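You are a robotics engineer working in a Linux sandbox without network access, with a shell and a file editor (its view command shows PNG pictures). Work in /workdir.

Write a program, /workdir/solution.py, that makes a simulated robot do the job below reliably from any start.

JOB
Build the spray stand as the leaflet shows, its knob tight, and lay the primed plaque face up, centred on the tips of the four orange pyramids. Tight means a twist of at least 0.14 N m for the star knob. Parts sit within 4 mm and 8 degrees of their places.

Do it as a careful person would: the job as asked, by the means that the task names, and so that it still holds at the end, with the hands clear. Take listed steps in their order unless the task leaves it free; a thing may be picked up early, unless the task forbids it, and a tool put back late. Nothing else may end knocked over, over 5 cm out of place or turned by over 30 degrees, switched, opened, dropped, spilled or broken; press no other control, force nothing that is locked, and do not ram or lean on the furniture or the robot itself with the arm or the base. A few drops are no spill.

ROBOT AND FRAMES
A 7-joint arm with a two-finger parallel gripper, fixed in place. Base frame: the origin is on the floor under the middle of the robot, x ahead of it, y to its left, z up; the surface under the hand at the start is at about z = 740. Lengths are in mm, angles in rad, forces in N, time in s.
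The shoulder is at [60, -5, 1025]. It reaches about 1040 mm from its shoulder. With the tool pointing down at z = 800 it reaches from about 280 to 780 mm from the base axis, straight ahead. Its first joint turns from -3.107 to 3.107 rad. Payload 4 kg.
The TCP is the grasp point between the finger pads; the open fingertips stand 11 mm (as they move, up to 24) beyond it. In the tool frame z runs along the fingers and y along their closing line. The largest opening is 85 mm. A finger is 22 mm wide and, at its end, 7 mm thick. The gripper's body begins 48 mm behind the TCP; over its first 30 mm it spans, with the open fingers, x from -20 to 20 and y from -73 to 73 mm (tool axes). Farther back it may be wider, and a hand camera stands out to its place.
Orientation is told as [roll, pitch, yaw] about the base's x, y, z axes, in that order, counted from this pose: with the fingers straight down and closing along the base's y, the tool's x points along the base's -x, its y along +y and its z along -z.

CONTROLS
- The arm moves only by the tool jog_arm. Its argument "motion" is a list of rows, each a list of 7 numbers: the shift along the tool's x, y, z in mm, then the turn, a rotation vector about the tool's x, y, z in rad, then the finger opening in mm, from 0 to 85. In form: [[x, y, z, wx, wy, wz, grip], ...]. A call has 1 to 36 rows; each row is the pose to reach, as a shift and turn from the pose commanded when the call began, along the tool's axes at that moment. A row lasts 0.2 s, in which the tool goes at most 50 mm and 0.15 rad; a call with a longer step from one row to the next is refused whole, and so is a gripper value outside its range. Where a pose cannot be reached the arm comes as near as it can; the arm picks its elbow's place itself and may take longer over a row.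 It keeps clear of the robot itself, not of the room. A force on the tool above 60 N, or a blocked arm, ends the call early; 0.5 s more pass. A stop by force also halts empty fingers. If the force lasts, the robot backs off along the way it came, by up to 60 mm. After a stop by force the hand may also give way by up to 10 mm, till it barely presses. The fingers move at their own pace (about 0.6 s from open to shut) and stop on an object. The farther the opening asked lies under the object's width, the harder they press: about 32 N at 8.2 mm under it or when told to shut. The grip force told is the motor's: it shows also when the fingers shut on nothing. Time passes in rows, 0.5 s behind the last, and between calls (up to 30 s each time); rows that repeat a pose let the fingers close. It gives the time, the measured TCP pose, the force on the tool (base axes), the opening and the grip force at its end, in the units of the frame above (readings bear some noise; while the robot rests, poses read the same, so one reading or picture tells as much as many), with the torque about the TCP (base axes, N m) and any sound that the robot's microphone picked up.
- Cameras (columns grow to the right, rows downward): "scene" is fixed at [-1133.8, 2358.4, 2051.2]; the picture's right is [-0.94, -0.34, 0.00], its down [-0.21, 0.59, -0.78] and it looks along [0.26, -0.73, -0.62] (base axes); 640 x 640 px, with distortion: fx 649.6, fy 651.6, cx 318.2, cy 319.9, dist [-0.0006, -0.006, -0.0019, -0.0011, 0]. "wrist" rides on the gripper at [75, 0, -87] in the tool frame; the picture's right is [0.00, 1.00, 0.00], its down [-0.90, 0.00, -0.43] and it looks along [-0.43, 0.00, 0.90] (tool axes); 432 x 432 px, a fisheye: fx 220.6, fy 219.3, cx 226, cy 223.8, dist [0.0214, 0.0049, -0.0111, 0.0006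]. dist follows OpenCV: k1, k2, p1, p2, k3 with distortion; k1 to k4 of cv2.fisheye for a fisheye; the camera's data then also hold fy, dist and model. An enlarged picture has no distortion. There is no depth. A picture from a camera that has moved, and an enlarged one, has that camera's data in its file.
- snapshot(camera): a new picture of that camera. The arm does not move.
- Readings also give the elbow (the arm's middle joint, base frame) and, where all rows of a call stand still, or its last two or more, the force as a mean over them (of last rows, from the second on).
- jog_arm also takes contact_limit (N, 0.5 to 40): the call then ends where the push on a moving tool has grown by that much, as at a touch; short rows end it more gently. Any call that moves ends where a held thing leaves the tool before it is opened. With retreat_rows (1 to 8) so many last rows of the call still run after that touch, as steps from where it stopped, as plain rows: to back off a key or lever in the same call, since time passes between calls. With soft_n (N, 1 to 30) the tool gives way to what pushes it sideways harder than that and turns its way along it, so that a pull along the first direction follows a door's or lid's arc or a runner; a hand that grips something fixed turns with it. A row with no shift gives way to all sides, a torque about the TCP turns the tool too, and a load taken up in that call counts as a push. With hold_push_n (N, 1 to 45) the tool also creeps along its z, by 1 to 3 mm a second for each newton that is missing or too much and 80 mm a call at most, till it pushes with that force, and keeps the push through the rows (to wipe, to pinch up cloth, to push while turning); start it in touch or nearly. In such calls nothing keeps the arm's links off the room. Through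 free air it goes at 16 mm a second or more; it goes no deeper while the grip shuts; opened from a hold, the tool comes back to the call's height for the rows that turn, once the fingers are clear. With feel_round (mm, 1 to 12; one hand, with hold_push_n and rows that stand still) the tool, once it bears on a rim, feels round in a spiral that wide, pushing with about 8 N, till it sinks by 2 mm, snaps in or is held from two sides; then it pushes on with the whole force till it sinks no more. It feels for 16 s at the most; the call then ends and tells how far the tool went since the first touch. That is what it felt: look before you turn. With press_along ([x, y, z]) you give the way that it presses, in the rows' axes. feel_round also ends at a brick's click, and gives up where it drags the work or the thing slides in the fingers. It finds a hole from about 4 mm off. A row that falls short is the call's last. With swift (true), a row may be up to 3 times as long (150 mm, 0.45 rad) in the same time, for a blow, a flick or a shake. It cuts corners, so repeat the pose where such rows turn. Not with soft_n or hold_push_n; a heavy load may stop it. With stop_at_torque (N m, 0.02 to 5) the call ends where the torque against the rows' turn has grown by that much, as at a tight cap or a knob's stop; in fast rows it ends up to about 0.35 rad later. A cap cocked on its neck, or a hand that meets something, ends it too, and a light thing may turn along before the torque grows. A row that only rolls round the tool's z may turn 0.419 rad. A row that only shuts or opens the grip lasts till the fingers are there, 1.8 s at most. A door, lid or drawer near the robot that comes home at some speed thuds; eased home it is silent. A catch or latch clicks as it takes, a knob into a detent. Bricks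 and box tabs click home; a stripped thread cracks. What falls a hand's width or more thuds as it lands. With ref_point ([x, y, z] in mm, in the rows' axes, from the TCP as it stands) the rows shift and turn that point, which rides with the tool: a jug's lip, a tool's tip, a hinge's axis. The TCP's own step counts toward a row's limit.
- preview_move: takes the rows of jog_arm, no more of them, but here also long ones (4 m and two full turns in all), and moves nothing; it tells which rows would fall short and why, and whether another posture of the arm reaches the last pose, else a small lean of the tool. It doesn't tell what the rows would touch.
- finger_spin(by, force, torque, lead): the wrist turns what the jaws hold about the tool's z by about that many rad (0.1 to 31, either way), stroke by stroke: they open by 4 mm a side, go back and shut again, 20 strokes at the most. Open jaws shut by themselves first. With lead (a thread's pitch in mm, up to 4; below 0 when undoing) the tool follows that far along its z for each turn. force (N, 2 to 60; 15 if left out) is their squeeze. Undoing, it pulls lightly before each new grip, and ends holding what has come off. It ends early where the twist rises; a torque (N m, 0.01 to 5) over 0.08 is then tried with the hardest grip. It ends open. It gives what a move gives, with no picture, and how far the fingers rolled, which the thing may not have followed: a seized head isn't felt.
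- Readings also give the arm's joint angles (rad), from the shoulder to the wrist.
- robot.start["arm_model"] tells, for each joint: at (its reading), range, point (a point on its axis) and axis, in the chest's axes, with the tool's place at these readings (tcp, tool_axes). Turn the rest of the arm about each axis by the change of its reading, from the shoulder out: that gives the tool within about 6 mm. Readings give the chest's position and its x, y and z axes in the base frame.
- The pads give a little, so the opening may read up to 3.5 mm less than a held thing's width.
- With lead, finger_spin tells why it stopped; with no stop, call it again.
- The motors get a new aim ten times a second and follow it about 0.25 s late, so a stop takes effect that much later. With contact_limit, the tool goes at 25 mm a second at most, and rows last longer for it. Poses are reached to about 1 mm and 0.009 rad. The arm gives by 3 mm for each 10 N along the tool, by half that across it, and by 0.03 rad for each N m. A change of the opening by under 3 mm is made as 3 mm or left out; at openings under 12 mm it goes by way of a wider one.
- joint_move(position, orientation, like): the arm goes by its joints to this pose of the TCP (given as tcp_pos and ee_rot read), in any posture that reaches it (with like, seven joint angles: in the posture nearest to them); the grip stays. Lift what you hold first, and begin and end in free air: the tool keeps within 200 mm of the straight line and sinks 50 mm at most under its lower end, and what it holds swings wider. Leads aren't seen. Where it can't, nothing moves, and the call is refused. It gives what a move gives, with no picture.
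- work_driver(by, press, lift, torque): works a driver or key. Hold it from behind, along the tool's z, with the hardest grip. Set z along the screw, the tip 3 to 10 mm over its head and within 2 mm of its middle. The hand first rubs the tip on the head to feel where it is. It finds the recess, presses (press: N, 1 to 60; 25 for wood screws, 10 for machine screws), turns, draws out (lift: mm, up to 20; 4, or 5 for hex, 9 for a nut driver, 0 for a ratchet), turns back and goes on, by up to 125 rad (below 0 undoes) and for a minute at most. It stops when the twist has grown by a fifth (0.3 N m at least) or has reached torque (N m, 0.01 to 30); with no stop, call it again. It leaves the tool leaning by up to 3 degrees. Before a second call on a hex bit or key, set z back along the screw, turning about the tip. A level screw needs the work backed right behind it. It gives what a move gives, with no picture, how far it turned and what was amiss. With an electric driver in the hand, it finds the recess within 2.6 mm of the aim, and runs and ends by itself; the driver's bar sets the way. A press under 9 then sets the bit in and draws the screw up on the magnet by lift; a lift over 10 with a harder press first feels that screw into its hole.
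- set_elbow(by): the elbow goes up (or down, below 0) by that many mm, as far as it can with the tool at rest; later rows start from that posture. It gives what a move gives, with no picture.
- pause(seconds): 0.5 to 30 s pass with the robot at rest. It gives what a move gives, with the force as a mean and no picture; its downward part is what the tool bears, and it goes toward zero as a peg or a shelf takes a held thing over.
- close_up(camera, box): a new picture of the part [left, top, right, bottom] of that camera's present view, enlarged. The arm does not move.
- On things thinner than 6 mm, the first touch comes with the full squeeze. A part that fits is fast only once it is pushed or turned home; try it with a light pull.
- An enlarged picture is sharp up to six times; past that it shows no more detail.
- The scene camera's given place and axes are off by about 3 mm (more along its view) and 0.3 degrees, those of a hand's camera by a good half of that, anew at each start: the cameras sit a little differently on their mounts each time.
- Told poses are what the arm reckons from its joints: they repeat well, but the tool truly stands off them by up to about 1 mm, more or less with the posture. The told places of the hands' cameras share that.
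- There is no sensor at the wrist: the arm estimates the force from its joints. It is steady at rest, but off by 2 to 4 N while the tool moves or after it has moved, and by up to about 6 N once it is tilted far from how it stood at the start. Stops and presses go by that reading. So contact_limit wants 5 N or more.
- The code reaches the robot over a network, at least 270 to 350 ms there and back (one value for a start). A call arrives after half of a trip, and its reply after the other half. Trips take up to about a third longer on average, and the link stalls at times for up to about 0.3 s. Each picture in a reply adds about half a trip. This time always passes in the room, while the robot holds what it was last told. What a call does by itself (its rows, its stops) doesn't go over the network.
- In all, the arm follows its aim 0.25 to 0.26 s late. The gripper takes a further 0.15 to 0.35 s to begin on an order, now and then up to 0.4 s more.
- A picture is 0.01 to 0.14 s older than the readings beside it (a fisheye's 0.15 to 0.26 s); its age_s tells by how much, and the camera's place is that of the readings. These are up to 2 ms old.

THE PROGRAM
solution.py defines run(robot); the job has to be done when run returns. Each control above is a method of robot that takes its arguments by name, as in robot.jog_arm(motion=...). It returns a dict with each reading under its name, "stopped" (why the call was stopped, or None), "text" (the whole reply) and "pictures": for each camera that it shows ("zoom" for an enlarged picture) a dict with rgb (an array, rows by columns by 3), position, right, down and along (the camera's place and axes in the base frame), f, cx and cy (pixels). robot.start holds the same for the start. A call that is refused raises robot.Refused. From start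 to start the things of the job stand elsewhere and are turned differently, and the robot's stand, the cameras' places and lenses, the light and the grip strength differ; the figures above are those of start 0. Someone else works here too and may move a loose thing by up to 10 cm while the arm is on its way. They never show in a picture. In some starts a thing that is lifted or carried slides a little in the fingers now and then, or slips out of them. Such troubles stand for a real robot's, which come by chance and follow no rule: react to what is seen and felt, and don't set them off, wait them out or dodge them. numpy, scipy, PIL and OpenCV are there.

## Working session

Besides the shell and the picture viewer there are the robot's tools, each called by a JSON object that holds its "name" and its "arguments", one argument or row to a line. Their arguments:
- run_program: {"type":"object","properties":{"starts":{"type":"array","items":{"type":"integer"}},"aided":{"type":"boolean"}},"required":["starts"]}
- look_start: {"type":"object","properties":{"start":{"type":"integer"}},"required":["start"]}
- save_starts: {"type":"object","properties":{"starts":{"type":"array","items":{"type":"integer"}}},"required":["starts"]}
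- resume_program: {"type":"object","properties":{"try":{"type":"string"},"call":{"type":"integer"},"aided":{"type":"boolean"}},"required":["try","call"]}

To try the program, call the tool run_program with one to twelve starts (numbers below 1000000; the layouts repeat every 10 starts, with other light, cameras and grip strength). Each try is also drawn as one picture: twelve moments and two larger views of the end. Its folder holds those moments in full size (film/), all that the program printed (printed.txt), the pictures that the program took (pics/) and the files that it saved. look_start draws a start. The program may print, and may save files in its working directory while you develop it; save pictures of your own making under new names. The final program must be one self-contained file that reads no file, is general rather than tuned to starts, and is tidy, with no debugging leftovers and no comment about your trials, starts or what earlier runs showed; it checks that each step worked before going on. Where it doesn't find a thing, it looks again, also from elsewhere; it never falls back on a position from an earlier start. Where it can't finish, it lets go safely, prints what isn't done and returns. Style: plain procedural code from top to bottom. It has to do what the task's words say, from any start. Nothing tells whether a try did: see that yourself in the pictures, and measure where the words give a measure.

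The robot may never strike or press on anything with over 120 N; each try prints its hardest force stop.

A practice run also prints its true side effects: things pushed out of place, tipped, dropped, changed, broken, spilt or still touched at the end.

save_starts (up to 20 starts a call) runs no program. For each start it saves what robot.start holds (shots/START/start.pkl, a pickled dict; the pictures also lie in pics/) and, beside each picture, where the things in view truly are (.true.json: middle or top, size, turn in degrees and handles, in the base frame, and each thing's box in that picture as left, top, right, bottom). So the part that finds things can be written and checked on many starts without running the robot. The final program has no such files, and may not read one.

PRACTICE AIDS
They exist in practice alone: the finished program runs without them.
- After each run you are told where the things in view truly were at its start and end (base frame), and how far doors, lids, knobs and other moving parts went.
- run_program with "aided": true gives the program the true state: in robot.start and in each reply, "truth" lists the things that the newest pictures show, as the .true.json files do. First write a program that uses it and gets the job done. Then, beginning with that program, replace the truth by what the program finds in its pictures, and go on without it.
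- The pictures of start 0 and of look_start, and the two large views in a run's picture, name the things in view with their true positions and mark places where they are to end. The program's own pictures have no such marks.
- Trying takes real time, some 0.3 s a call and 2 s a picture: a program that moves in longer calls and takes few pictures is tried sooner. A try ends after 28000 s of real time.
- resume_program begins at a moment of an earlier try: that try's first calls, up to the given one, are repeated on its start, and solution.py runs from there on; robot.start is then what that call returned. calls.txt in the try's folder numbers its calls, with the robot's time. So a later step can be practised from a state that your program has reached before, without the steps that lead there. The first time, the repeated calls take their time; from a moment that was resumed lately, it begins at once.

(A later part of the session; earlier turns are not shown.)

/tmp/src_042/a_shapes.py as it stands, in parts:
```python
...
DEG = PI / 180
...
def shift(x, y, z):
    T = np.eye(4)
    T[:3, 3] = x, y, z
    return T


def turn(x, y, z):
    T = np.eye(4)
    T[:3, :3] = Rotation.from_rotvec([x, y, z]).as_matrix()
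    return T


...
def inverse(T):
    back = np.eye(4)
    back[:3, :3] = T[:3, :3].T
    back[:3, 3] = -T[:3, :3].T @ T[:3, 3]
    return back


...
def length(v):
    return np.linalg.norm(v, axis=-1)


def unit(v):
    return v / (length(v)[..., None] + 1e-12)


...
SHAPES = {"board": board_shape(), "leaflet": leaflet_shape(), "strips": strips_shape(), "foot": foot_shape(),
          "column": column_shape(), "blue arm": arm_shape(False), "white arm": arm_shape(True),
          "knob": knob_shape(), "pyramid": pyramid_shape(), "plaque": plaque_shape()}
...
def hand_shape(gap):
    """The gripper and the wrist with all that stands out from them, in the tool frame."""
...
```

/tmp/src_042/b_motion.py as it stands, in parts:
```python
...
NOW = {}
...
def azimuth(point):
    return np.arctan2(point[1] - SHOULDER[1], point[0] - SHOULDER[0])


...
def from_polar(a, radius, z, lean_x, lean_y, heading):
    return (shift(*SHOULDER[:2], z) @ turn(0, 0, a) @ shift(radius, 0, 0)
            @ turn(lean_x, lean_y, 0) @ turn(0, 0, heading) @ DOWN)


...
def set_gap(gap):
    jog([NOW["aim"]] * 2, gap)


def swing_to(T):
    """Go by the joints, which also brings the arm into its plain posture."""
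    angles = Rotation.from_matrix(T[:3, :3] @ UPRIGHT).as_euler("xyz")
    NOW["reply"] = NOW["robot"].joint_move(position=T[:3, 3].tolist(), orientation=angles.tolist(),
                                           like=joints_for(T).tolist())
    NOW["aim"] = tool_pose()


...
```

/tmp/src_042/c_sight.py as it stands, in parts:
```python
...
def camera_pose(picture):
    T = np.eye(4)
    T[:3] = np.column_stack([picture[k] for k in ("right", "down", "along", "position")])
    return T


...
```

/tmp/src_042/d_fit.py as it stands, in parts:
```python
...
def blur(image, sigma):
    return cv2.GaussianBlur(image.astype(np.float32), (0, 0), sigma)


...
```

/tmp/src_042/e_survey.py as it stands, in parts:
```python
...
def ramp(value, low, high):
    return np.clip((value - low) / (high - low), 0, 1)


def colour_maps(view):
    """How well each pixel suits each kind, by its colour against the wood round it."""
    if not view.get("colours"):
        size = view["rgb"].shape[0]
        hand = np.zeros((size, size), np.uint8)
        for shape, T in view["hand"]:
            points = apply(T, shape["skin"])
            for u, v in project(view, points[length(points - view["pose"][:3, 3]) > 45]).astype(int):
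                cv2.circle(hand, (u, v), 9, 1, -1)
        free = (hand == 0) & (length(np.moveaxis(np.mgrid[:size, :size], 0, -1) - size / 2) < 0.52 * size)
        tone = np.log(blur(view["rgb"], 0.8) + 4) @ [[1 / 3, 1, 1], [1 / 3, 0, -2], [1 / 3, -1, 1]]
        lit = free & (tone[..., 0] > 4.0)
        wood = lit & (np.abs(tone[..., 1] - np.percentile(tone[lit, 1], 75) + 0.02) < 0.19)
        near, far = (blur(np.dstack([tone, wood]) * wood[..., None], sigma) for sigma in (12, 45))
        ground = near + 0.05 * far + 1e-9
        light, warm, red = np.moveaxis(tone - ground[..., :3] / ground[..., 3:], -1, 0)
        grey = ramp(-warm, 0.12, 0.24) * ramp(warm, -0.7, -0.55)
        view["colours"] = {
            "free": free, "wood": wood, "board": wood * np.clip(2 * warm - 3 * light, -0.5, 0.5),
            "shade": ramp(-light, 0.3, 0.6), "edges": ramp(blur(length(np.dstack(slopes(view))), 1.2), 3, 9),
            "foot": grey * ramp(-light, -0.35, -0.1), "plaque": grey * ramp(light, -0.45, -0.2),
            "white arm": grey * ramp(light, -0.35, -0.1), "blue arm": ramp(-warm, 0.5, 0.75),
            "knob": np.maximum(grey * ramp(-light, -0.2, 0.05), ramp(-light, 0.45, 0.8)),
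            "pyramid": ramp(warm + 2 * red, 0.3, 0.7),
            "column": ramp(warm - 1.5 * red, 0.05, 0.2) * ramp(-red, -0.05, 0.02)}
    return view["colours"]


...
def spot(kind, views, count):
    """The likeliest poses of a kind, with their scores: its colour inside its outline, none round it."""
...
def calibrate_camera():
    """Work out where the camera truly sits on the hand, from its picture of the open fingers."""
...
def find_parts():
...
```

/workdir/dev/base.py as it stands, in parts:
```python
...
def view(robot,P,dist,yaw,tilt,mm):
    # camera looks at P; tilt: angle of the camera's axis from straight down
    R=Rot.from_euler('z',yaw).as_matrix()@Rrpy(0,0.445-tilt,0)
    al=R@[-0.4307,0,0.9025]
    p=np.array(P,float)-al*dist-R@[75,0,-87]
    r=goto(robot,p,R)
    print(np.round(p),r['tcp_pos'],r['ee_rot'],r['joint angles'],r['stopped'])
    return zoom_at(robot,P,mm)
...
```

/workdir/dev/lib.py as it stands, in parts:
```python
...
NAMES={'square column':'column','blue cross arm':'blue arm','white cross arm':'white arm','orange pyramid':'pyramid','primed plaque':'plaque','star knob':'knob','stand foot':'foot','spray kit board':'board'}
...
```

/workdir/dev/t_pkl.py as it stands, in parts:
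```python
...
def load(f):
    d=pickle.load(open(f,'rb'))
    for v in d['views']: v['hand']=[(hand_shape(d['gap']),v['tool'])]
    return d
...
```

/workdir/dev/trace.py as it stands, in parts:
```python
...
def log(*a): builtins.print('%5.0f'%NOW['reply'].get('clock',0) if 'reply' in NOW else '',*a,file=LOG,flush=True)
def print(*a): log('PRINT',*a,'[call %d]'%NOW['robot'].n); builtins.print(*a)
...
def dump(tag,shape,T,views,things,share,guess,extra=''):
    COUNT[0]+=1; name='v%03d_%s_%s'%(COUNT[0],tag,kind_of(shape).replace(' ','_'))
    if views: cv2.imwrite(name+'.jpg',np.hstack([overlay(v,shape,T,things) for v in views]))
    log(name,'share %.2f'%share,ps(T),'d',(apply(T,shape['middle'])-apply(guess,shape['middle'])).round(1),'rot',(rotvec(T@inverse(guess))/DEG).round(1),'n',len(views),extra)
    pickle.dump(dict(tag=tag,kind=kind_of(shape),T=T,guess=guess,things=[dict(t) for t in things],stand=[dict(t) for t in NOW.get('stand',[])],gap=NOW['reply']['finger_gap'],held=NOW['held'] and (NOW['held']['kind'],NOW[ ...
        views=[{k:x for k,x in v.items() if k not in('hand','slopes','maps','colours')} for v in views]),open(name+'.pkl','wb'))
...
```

{"name": "save_starts", "arguments": {
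  "starts": [1000,1001,1002,1003,1004,1005,1006,1007,1008,1009,1010,1011,1012,1013,1014,1015,1016,1017,1018,1019]
}}

```text
shots/1000: start.pkl, pics/000_scene.true.json, pics/000_wrist.true.json
shots/1001: start.pkl, pics/000_scene.true.json, pics/000_wrist.true.json
shots/1002: start.pkl, pics/000_scene.true.json, pics/000_wrist.true.json
shots/1003: start.pkl, pics/000_scene.true.json, pics/000_wrist.true.json
shots/1004: start.pkl, pics/000_scene.true.json, pics/000_wrist.true.json
shots/1005: start.pkl, pics/000_scene.true.json, pics/000_wrist.true.json
shots/1006: start.pkl, pics/000_scene.true.json, pics/000_wrist.true.json
shots/1007: start.pkl, pics/000_scene.true.json, pics/000_wrist.true.json
shots/1008: start.pkl, pics/000_scene.true.json, pics/000_wrist.true.json
shots/1009: start.pkl, pics/000_scene.true.json, pics/000_wrist.true.json
shots/1010: start.pkl, pics/000_scene.true.json, pics/000_wrist.true.json
shots/1011: start.pkl, pics/000_scene.true.json, pics/000_wrist.true.json
shots/1012: start.pkl, pics/000_scene.true.json, pics/000_wrist.true.json
shots/1013: start.pkl, pics/000_scene.true.json, pics/000_wrist.true.json
shots/1014: start.pkl, pics/000_scene.true.json, pics/000_wrist.true.json
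shots/1015: start.pkl, pics/000_scene.true.json, pics/000_wrist.true.json
shots/1016: start.pkl, pics/000_scene.true.json, pics/000_wrist.true.json
shots/1017: start.pkl, pics/000_scene.true.json, pics/000_wrist.true.json
shots/1018: start.pkl, pics/000_scene.true.json, pics/000_wrist.true.json
shots/1019: start.pkl, pics/000_scene.true.json, pics/000_wrist.true.json
```

{"name": "save_starts", "arguments": {
  "starts": [1020,1021,1022,1023,1024,1025,1026,1027,1028,1029,1030,1031,1032,1033,1034,1035,1036,1037,1038,1039]
}}

```text
shots/1020: start.pkl, pics/000_scene.true.json, pics/000_wrist.true.json
shots/1021: start.pkl, pics/000_scene.true.json, pics/000_wrist.true.json
shots/1022: start.pkl, pics/000_scene.true.json, pics/000_wrist.true.json
shots/1023: start.pkl, pics/000_scene.true.json, pics/000_wrist.true.json
shots/1024: start.pkl, pics/000_scene.true.json, pics/000_wrist.true.json
shots/1025: start.pkl, pics/000_scene.true.json, pics/000_wrist.true.json
shots/1026: start.pkl, pics/000_scene.true.json, pics/000_wrist.true.json
shots/1027: start.pkl, pics/000_scene.true.json, pics/000_wrist.true.json
shots/1028: start.pkl, pics/000_scene.true.json, pics/000_wrist.true.json
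shots/1029: start.pkl, pics/000_scene.true.json, pics/000_wrist.true.json
shots/1030: start.pkl, pics/000_scene.true.json, pics/000_wrist.true.json
shots/1031: start.pkl, pics/000_scene.true.json, pics/000_wrist.true.json
shots/1032: start.pkl, pics/000_scene.true.json, pics/000_wrist.true.json
shots/1033: start.pkl, pics/000_scene.true.json, pics/000_wrist.true.json
shots/1034: start.pkl, pics/000_scene.true.json, pics/000_wrist.true.json
shots/1035: start.pkl, pics/000_scene.true.json, pics/000_wrist.true.json
shots/1036: start.pkl, pics/000_scene.true.json, pics/000_wrist.true.json
shots/1037: start.pkl, pics/000_scene.true.json, pics/000_wrist.true.json
shots/1038: start.pkl, pics/000_scene.true.json, pics/000_wrist.true.json
shots/1039: start.pkl, pics/000_scene.true.json, pics/000_wrist.true.json
```

{"name": "save_starts", "arguments": {
  "starts": [1040,1041,1042,1043,1044,1045,1046,1047,1048,1049,1050,1051,1052,1053,1054,1055,1056,1057,1058,1059]
}}

```text
shots/1040: start.pkl, pics/000_scene.true.json, pics/000_wrist.true.json
shots/1041: start.pkl, pics/000_scene.true.json, pics/000_wrist.true.json
shots/1042: start.pkl, pics/000_scene.true.json, pics/000_wrist.true.json
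shots/1043: start.pkl, pics/000_scene.true.json, pics/000_wrist.true.json
shots/1044: start.pkl, pics/000_scene.true.json, pics/000_wrist.true.json
shots/1045: start.pkl, pics/000_scene.true.json, pics/000_wrist.true.json
shots/1046: start.pkl, pics/000_scene.true.json, pics/000_wrist.true.json
shots/1047: start.pkl, pics/000_scene.true.json, pics/000_wrist.true.json
shots/1048: start.pkl, pics/000_scene.true.json, pics/000_wrist.true.json
shots/1049: start.pkl, pics/000_scene.true.json, pics/000_wrist.true.json
shots/1050: start.pkl, pics/000_scene.true.json, pics/000_wrist.true.json
shots/1051: start.pkl, pics/000_scene.true.json, pics/000_wrist.true.json
shots/1052: start.pkl, pics/000_scene.true.json, pics/000_wrist.true.json
shots/1053: start.pkl, pics/000_scene.true.json, pics/000_wrist.true.json
shots/1054: start.pkl, pics/000_scene.true.json, pics/000_wrist.true.json
shots/1055: start.pkl, pics/000_scene.true.json, pics/000_wrist.true.json
shots/1056: start.pkl, pics/000_scene.true.json, pics/000_wrist.true.json
shots/1057: start.pkl, pics/000_scene.true.json, pics/000_wrist.true.json
shots/1058: start.pkl, pics/000_scene.true.json, pics/000_wrist.true.json
shots/1059: start.pkl, pics/000_scene.true.json, pics/000_wrist.true.json
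```

{"name": "save_starts", "arguments": {
  "starts": [1060,1061,1062,1063,1064,1065,1066,1067,1068,1069,1070,1071,1072,1073,1074,1075,1076,1077,1078,1079]
}}

```text
shots/1060: start.pkl, pics/000_scene.true.json, pics/000_wrist.true.json
shots/1061: start.pkl, pics/000_scene.true.json, pics/000_wrist.true.json
shots/1062: start.pkl, pics/000_scene.true.json, pics/000_wrist.true.json
shots/1063: start.pkl, pics/000_scene.true.json, pics/000_wrist.true.json
shots/1064: start.pkl, pics/000_scene.true.json, pics/000_wrist.true.json
shots/1065: start.pkl, pics/000_scene.true.json, pics/000_wrist.true.json
shots/1066: start.pkl, pics/000_scene.true.json, pics/000_wrist.true.json
shots/1067: start.pkl, pics/000_scene.true.json, pics/000_wrist.true.json
shots/1068: start.pkl, pics/000_scene.true.json, pics/000_wrist.true.json
shots/1069: start.pkl, pics/000_scene.true.json, pics/000_wrist.true.json
shots/1070: start.pkl, pics/000_scene.true.json, pics/000_wrist.true.json
shots/1071: start.pkl, pics/000_scene.true.json, pics/000_wrist.true.json
shots/1072: start.pkl, pics/000_scene.true.json, pics/000_wrist.true.json
shots/1073: start.pkl, pics/000_scene.true.json, pics/000_wrist.true.json
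shots/1074: start.pkl, pics/000_scene.true.json, pics/000_wrist.true.json
shots/1075: start.pkl, pics/000_scene.true.json, pics/000_wrist.true.json
shots/1076: start.pkl, pics/000_scene.true.json, pics/000_wrist.true.json
shots/1077: start.pkl, pics/000_scene.true.json, pics/000_wrist.true.json
shots/1078: start.pkl, pics/000_scene.true.json, pics/000_wrist.true.json
shots/1079: start.pkl, pics/000_scene.true.json, pics/000_wrist.true.json
```

{"name": "save_starts", "arguments": {
  "starts": [1080,1081,1082,1083,1084,1085,1086,1087,1088,1089,1090,1091,1092,1093,1094,1095,1096,1097,1098,1099]
}}

```text
shots/1080: start.pkl, pics/000_scene.true.json, pics/000_wrist.true.json
shots/1081: start.pkl, pics/000_scene.true.json, pics/000_wrist.true.json
shots/1082: start.pkl, pics/000_scene.true.json, pics/000_wrist.true.json
shots/1083: start.pkl, pics/000_scene.true.json, pics/000_wrist.true.json
shots/1084: start.pkl, pics/000_scene.true.json, pics/000_wrist.true.json
shots/1085: start.pkl, pics/000_scene.true.json, pics/000_wrist.true.json
shots/1086: start.pkl, pics/000_scene.true.json, pics/000_wrist.true.json
shots/1087: start.pkl, pics/000_scene.true.json, pics/000_wrist.true.json
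shots/1088: start.pkl, pics/000_scene.true.json, pics/000_wrist.true.json
shots/1089: start.pkl, pics/000_scene.true.json, pics/000_wrist.true.json
shots/1090: start.pkl, pics/000_scene.true.json, pics/000_wrist.true.json
shots/1091: start.pkl, pics/000_scene.true.json, pics/000_wrist.true.json
shots/1092: start.pkl, pics/000_scene.true.json, pics/000_wrist.true.json
shots/1093: start.pkl, pics/000_scene.true.json, pics/000_wrist.true.json
shots/1094: start.pkl, pics/000_scene.true.json, pics/000_wrist.true.json
shots/1095: start.pkl, pics/000_scene.true.json, pics/000_wrist.true.json
shots/1096: start.pkl, pics/000_scene.true.json, pics/000_wrist.true.json
shots/1097: start.pkl, pics/000_scene.true.json, pics/000_wrist.true.json
shots/1098: start.pkl, pics/000_scene.true.json, pics/000_wrist.true.json
shots/1099: start.pkl, pics/000_scene.true.json, pics/000_wrist.true.json
```

{"name": "save_starts", "arguments": {
  "starts": [1100,1101,1102,1103,1104,1105,1106,1107,1108,1109,1110,1111,1112,1113,1114,1115,1116,1117,1118,1119]
}}

```text
shots/1100: start.pkl, pics/000_scene.true.json, pics/000_wrist.true.json
shots/1101: start.pkl, pics/000_scene.true.json, pics/000_wrist.true.json
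shots/1102: start.pkl, pics/000_scene.true.json, pics/000_wrist.true.json
shots/1103: start.pkl, pics/000_scene.true.json, pics/000_wrist.true.json
shots/1104: start.pkl, pics/000_scene.true.json, pics/000_wrist.true.json
shots/1105: start.pkl, pics/000_scene.true.json, pics/000_wrist.true.json
shots/1106: start.pkl, pics/000_scene.true.json, pics/000_wrist.true.json
shots/1107: start.pkl, pics/000_scene.true.json, pics/000_wrist.true.json
shots/1108: start.pkl, pics/000_scene.true.json, pics/000_wrist.true.json
shots/1109: start.pkl, pics/000_scene.true.json, pics/000_wrist.true.json
shots/1110: start.pkl, pics/000_scene.true.json, pics/000_wrist.true.json
shots/1111: start.pkl, pics/000_scene.true.json, pics/000_wrist.true.json
shots/1112: start.pkl, pics/000_scene.true.json, pics/000_wrist.true.json
shots/1113: start.pkl, pics/000_scene.true.json, pics/000_wrist.true.json
shots/1114: start.pkl, pics/000_scene.true.json, pics/000_wrist.true.json
shots/1115: start.pkl, pics/000_scene.true.json, pics/000_wrist.true.json
shots/1116: start.pkl, pics/000_scene.true.json, pics/000_wrist.true.json
shots/1117: start.pkl, pics/000_scene.true.json, pics/000_wrist.true.json
shots/1118: start.pkl, pics/000_scene.true.json, pics/000_wrist.true.json
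shots/1119: start.pkl, pics/000_scene.true.json, pics/000_wrist.true.json
```

{"name": "save_starts", "arguments": {
  "starts": [1120,1121,1122,1123,1124,1125,1126,1127,1128,1129,1130,1131,1132,1133,1134,1135,1136,1137,1138,1139]
}}

```text
shots/1120: start.pkl, pics/000_scene.true.json, pics/000_wrist.true.json
shots/1121: start.pkl, pics/000_scene.true.json, pics/000_wrist.true.json
shots/1122: start.pkl, pics/000_scene.true.json, pics/000_wrist.true.json
shots/1123: start.pkl, pics/000_scene.true.json, pics/000_wrist.true.json
shots/1124: start.pkl, pics/000_scene.true.json, pics/000_wrist.true.json
shots/1125: start.pkl, pics/000_scene.true.json, pics/000_wrist.true.json
shots/1126: start.pkl, pics/000_scene.true.json, pics/000_wrist.true.json
shots/1127: start.pkl, pics/000_scene.true.json, pics/000_wrist.true.json
shots/1128: start.pkl, pics/000_scene.true.json, pics/000_wrist.true.json
shots/1129: start.pkl, pics/000_scene.true.json, pics/000_wrist.true.json
shots/1130: start.pkl, pics/000_scene.true.json, pics/000_wrist.true.json
shots/1131: start.pkl, pics/000_scene.true.json, pics/000_wrist.true.json
shots/1132: start.pkl, pics/000_scene.true.json, pics/000_wrist.true.json
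shots/1133: start.pkl, pics/000_scene.true.json, pics/000_wrist.true.json
shots/1134: start.pkl, pics/000_scene.true.json, pics/000_wrist.true.json
shots/1135: start.pkl, pics/000_scene.true.json, pics/000_wrist.true.json
shots/1136: start.pkl, pics/000_scene.true.json, pics/000_wrist.true.json
shots/1137: start.pkl, pics/000_scene.true.json, pics/000_wrist.true.json
shots/1138: start.pkl, pics/000_scene.true.json, pics/000_wrist.true.json
shots/1139: start.pkl, pics/000_scene.true.json, pics/000_wrist.true.json
```

{"name": "save_starts", "arguments": {
  "starts": [1140,1141,1142,1143,1144,1145,1146,1147,1148,1149,1150,1151,1152,1153,1154,1155,1156,1157,1158,1159]
}}

```text
shots/1140: start.pkl, pics/000_scene.true.json, pics/000_wrist.true.json
shots/1141: start.pkl, pics/000_scene.true.json, pics/000_wrist.true.json
shots/1142: start.pkl, pics/000_scene.true.json, pics/000_wrist.true.json
shots/1143: start.pkl, pics/000_scene.true.json, pics/000_wrist.true.json
shots/1144: start.pkl, pics/000_scene.true.json, pics/000_wrist.true.json
shots/1145: start.pkl, pics/000_scene.true.json, pics/000_wrist.true.json
shots/1146: start.pkl, pics/000_scene.true.json, pics/000_wrist.true.json
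shots/1147: start.pkl, pics/000_scene.true.json, pics/000_wrist.true.json
shots/1148: start.pkl, pics/000_scene.true.json, pics/000_wrist.true.json
shots/1149: start.pkl, pics/000_scene.true.json, pics/000_wrist.true.json
shots/1150: start.pkl, pics/000_scene.true.json, pics/000_wrist.true.json
shots/1151: start.pkl, pics/000_scene.true.json, pics/000_wrist.true.json
shots/1152: start.pkl, pics/000_scene.true.json, pics/000_wrist.true.json
shots/1153: start.pkl, pics/000_scene.true.json, pics/000_wrist.true.json
shots/1154: start.pkl, pics/000_scene.true.json, pics/000_wrist.true.json
shots/1155: start.pkl, pics/000_scene.true.json, pics/000_wrist.true.json
shots/1156: start.pkl, pics/000_scene.true.json, pics/000_wrist.true.json
shots/1157: start.pkl, pics/000_scene.true.json, pics/000_wrist.true.json
shots/1158: start.pkl, pics/000_scene.true.json, pics/000_wrist.true.json
shots/1159: start.pkl, pics/000_scene.true.json, pics/000_wrist.true.json
```

```bash
cd /workdir; cat > dev/t_light.py <<'E'
import glob,cv2,numpy as np,pickle,re
def stats(f):
    im=cv2.imread(f)[...,::-1].astype(np.float32); b=cv2.GaussianBlur(im,(0,0),0.8)
    t=np.log(b+4)@np.array([[1/3,1,1],[1/3,0,-2],[1/3,-1,1]])
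    yy,xx=np.mgrid[:432,:432]; m=(yy>110)&(yy<215)&(xx>120)&(xx<310)
    m&=t[...,0]>np.percentile(t[m][:,0],40)
    g=im.mean(2); hp=g-cv2.GaussianBlur(g,(0,0),1.0)
    dark=(yy>385)&(yy<425)&(xx>180)&(xx<270)
    gx=np.hypot(cv2.Sobel(g,-1,1,0),cv2.Sobel(g,-1,0,1))/8; g2=cv2.GaussianBlur(g,(0,0),2); gy=np.hypot(cv2.Sobel(g2,-1,1,0),cv2.Sobel(g2,-1,0,1))/8
    return [*np.median(t[m],0),(im.max(2)>252).mean()*100,1.48*np.median(np.abs(hp[m])),np.percentile(gx,99.5)/np.percentile(gy,99.5),np.median(g[dark])]
S={}
for f in glob.glob('shots/1???/pics/000_wrist.png'): S[int(f.split('/')[1])]=stats(f)
R={}
for f in glob.glob('runs/0[2-9]*_start*/pics/000_wrist.png'):
    r,s=map(int,re.findall(r'(\d+)_start(\d+)',f)[0])
    if not 31<=r<=41 and r>=17: R.setdefault(s,stats(f))
pickle.dump((S,R),open('/tmp/light.pkl','wb'))
np.set_printoptions(precision=2,suppress=True,linewidth=170)
for k,n in enumerate(['light','warm','red','clip%','grain','sharp','dark']):
    for nm,D in (('shots',S),('runs',R)):
        o=sorted(D,key=lambda s:D[s][k]); print(n,nm,len(o),'med %.2f'%D[o[len(o)//2]][k],'low',[(s,round(float(D[s][k]),2)) for s in o[:4]],'high',[(s,round(float(D[s][k]),2)) for s in o[-4:]])
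print(np.array(R[74]))
E
python3 dev/t_light.py
```

```text
light shots 160 med 5.09 low [(1095, 4.59), (1041, 4.66), (1056, 4.71), (1016, 4.73)] high [(1145, 5.38), (1132, 5.4), (1084, 5.43), (1013, 5.43)]
light runs 42 med 5.14 low [(41, 4.72), (35, 4.8), (52, 4.89), (36, 4.95)] high [(69, 5.29), (60, 5.29), (65, 5.31), (62, 5.33)]
warm shots 160 med 0.31 low [(1153, 0.11), (1138, 0.13), (1053, 0.14), (1044, 0.15)] high [(1126, 0.49), (1043, 0.51), (1095, 0.51), (1096, 0.54)]
warm runs 42 med 0.32 low [(74, 0.1), (65, 0.15), (62, 0.19), (42, 0.23)] high [(50, 0.39), (55, 0.4), (43, 0.4), (41, 0.52)]
red shots 160 med -0.08 low [(1153, -0.17), (1126, -0.15), (1013, -0.15), (1105, -0.14)] high [(1029, -0.01), (1035, -0.01), (1084, -0.0), (1125, 0.01)]
red runs 42 med -0.07 low [(48, -0.13), (50, -0.13), (53, -0.11), (35, -0.11)] high [(75, -0.03), (34, -0.03), (79, -0.02), (49, 0.01)]
clip% shots 160 med 0.56 low [(1039, 0.0), (1156, 0.0), (1095, 0.0), (1040, 0.0)] high [(1148, 13.63), (1084, 14.15), (1132, 14.39), (1013, 34.58)]
clip% runs 42 med 0.90 low [(76, 0.0), (71, 0.0), (52, 0.0), (36, 0.0)] high [(67, 3.74), (65, 4.5), (78, 5.74), (69, 6.98)]
grain shots 160 med 0.95 low [(1013, 0.49), (1100, 0.52), (1001, 0.53), (1088, 0.53)] high [(1005, 1.7), (1079, 1.78), (1116, 1.79), (1010, 1.88)]
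grain runs 42 med 0.86 low [(35, 0.57), (81, 0.58), (72, 0.59), (65, 0.63)] high [(66, 1.46), (43, 1.69), (76, 1.8), (64, 1.8)]
sharp shots 160 med 2.11 low [(1132, 1.62), (1085, 1.67), (1035, 1.68), (1022, 1.68)] high [(1002, 2.56), (1055, 2.58), (1089, 2.59), (1078, 2.61)]
sharp runs 42 med 2.18 low [(43, 1.66), (55, 1.73), (78, 1.82), (60, 1.86)] high [(36, 2.52), (66, 2.57), (64, 2.59), (48, 2.63)]
dark shots 160 med 21.33 low [(1050, 8.67), (1035, 12.0), (1042, 12.67), (1041, 13.33)] high [(1145, 32.33), (1132, 33.0), (1081, 33.33), (1084, 40.0)]
dark runs 42 med 20.33 low [(41, 9.67), (55, 15.67), (68, 15.67), (43, 16.0)] high [(67, 25.67), (77, 25.67), (78, 27.67), (54, 30.0)]
[ 5.25  0.1  -0.06  1.35  0.73  2.05 23.67]
```

```bash
cd /workdir; python3 - <<'E'
import cv2,numpy as np
ids=[1013,1084,1132,1148,1153,1138,1096,1095,1041,1126,1125,1010]
ims=[cv2.resize(cv2.imread('shots/%d/pics/000_wrist.png'%i),(324,324),interpolation=cv2.INTER_AREA) for i in ids]
for i,m in zip(ids,ims): cv2.putText(m,str(i),(3,16),0,0.55,(0,255,255),1)
cv2.imwrite('/tmp/m.png',np.vstack([np.hstack(ims[k:k+4]) for k in (0,4,8)]))
E
```

```text
(no output)
```

View /tmp/m.png

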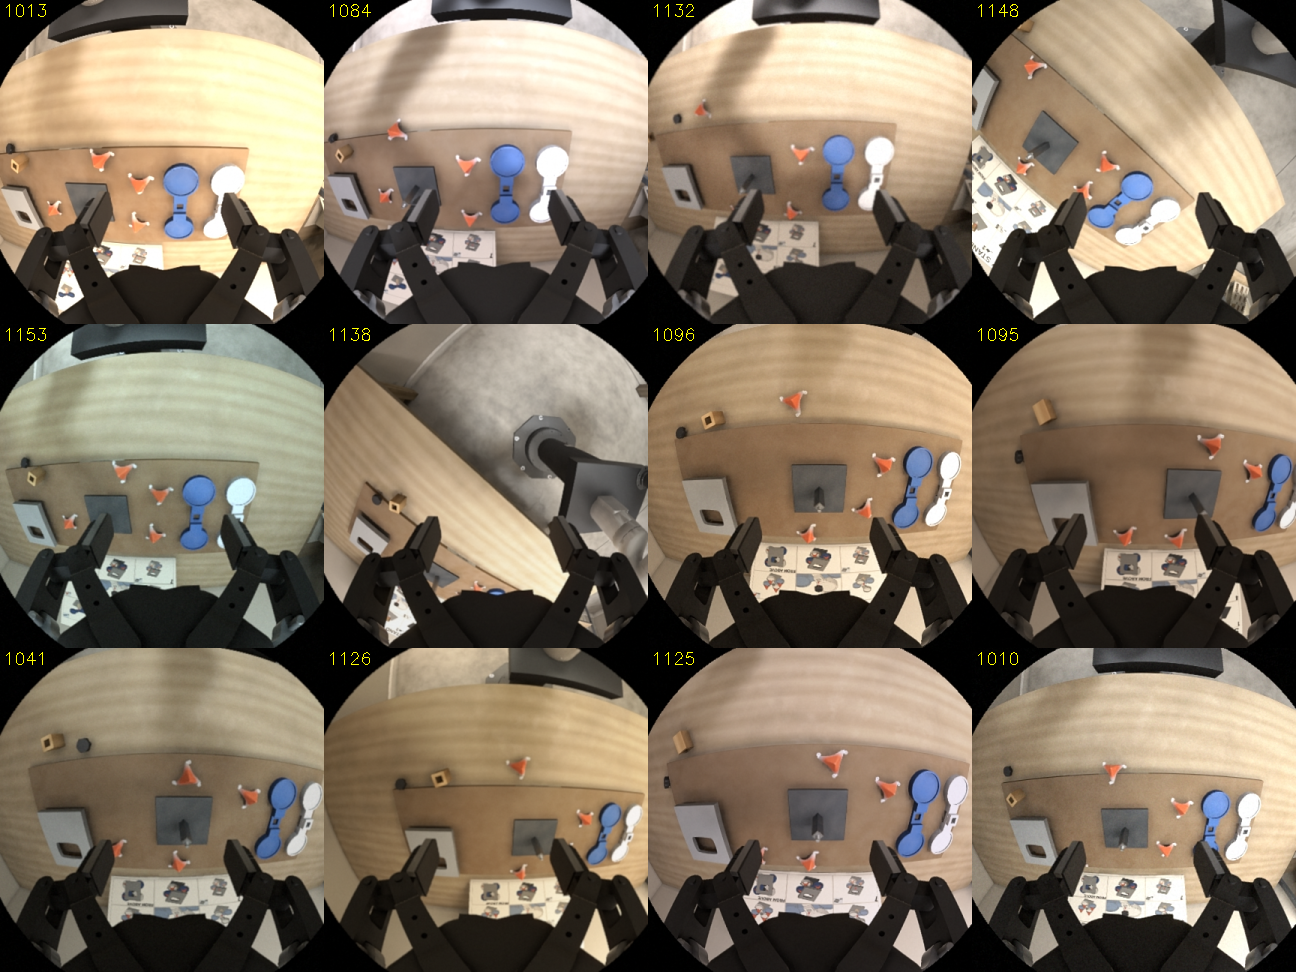

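```bash
cd /workdir; python3 - <<'E'
p='src/e_survey.py'; s=open(p).read()
s=s.replace("""        tone = np.log(blur(view["rgb"], 0.8) + 4) @ [[1 / 3, 1, 1], [1 / 3, 0, -2], [1 / 3, -1, 1]]
        lit = free & (tone[..., 0] > 4.0)
""","""        image = blur(view["rgb"], 0.8)
        tone = np.log(image + 4) @ [[1 / 3, 1, 1], [1 / 3, 0, -2], [1 / 3, -1, 1]]
        glare = ramp(image.min(-1), 228, 244)
        lit = free & (tone[..., 0] > 4.0) & (glare == 0)
""")
s=s.replace("""        grey = ramp(-warm, 0.12, 0.24) * ramp(warm, -0.7, -0.55)
""","""        grey = np.maximum(glare, ramp(-warm, 0.12, 0.24) * ramp(warm, -0.7, -0.55))
""")
open(p,'w').write(s)
E
cat > dev/x_survey.py <<'E'


# ---- dev: finding only
def do_what_is_left():
    swing_to(from_polar(azimuth(NOW["aim"][:3, 3]), 480, NOW["table"] + 320, 0, 0, 0))
    set_gap(85)
    calibrate_camera()
    try:
        find_parts()
    except Trouble as t:
        print('FAILED', t)
def find(thing):
    if not thing["known"]: print('UNKNOWN', thing["kind"])
E
dev/build.sh dev/x_survey.py dev/trace.py
cat > dev/t_survey.py <<'E'
exec(open('/workdir/dev/lib.py').read())
import json,re
from PIL import Image
MOUNT=np.eye(4); MOUNT[:3,:3]=np.column_stack([[0,1,0],unit(np.array([-.9,0,-.43])),unit(np.array([-.43,0,.9]))]); MOUNT[:3,3]=75,0,-87
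def load_view(f):
    v=json.load(open(f[:-4]+'.json')); v['rgb']=np.array(Image.open(f).convert('RGB')); v['pose']=camera_pose(v); v['tool']=v['pose']@inverse(MOUNT); v['hand']=[(hand_shape(85),v['tool'])]; return v
def surveys():
    seen=set()
    for d in sorted(glob.glob('/workdir/runs/0*_start*'),reverse=True):
        r,s=map(int,re.findall(r'(\d+)_start(\d+)',d)[0])
        if r<20 or 31<=r<=41 or s in seen or not os.path.exists(d+'/log.txt'): continue
        fs=sorted(glob.glob(d+'/pics/[0-9]*.png')); out=[]
        for f in fs:
            if f.endswith('wrist.png') and not f.endswith('000_wrist.png'): out.append(f)
            elif len(out)>=4: break
        if len(out)>=4 and int(os.path.basename(out[0])[:3])<12: seen.add(s); yield s,out
def truth(s):
    tr={}
    for k in [s%10]+list(range(1000+s%10,1160,10)):
        for f in glob.glob('/workdir/shots/%d/pics/*.true.json'%k):
            j=json.load(open(f))
            for t in (j['things'] if isinstance(j,dict) else j):
                if t['name'] in NAMES and not any(a[0]==t['name'] and length(np.array(a[1])-t['centre'])<8 for a in tr): tr[(t['name'],tuple(t['centre']))]=t
    return [dict(t,kind=NAMES[t['name']]) for t in tr.values()]
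def margins(vs,tr):
    NOW.update(table=740.,things=[],fixtures=[],held=None); b=[t for t in tr if t['kind']=='board'][0]
    NOW['board']=shift(*b['centre'][:2],755)@turn(0,0,b['yaw']*DEG); out={}
    for kind in ("board","foot","plaque","blue arm","white arm","column","knob","pyramid"):
        ts=[t for t in tr if t['kind']==kind]; f=spot(kind,vs,len(ts)+(8 if SHAPES[kind]['large'] else 2))
        e=[min(length(T[:2,3]-t['centre'][:2]) for t in ts) for s,T in f]; far=100 if SHAPES[kind]['large'] else 30
        good=sorted([s for (s,T),x in zip(f,e) if x<30],reverse=True)+[0]*4; bad=[s for (s,T),x in zip(f,e) if x>=far]
        out[kind]=(good[len(ts)-1],max(bad+[0]))
        if kind=='board': NOW['fixtures']=[{"kind":"board","pose":NOW["board"]},{"kind":"leaflet","pose":NOW["board"]@shift(0,190,-15)}]
        else: NOW['things']+=[{'kind':kind,'pose':T,'known':True} for (s,T),x in zip(f[:len(ts)],e) if x<30]
    return out
if __name__=='__main__':
    R={}; TR={k:truth(k) for k in range(10)}
    for s,fs in surveys():
        if len(sys.argv)>1 and not eval(sys.argv[1]): continue
        R[s]=margins([load_view(f) for f in fs],TR[s%10])
    print(len(R),'starts')
    for kind in R[next(iter(R))]:
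        o=sorted(R,key=lambda s:R[s][kind][0]-R[s][kind][1]); m=o[len(o)//2]
        print('%-9s med %.2f/%.2f'%(kind,*R[m][kind]),' '.join('%d:%.2f/%.2f'%(s,*R[s][kind]) for s in o[:6]))
E
time python3 dev/t_survey.py
```

```text
1885 solution.py
42 starts
board     med 0.41/0.28 78:0.30/0.23 79:0.28/0.20 48:0.33/0.24 49:0.29/0.20 65:0.34/0.25 68:0.33/0.24
foot      med 0.86/0.00 36:0.84/0.25 43:0.83/0.20 61:0.84/0.18 41:0.83/0.16 50:0.85/0.18 62:0.85/0.18
plaque    med 0.88/0.24 48:0.84/0.30 58:0.86/0.31 36:0.87/0.31 72:0.83/0.27 68:0.83/0.27 59:0.83/0.25
blue arm  med 0.81/0.28 37:0.75/0.27 61:0.76/0.28 43:0.76/0.28 55:0.76/0.27 66:0.76/0.27 41:0.77/0.28
white arm med 0.85/0.31 74:0.79/0.30 62:0.82/0.30 66:0.82/0.30 61:0.83/0.31 72:0.83/0.31 79:0.83/0.30
column    med 0.47/0.07 53:0.41/0.16 43:0.43/0.17 69:0.41/0.14 35:0.38/0.12 59:0.40/0.13 56:0.38/0.11
knob      med 0.67/0.18 64:0.59/0.20 36:0.68/0.29 60:0.60/0.18 54:0.60/0.17 56:0.65/0.22 43:0.64/0.20
pyramid   med 0.69/0.00 52:0.52/0.00 66:0.58/0.02 36:0.58/0.02 64:0.62/0.03 62:0.61/0.00 42:0.61/0.00
real	3m10.954s
user	2m57.476s
sys	0m15.584s
```

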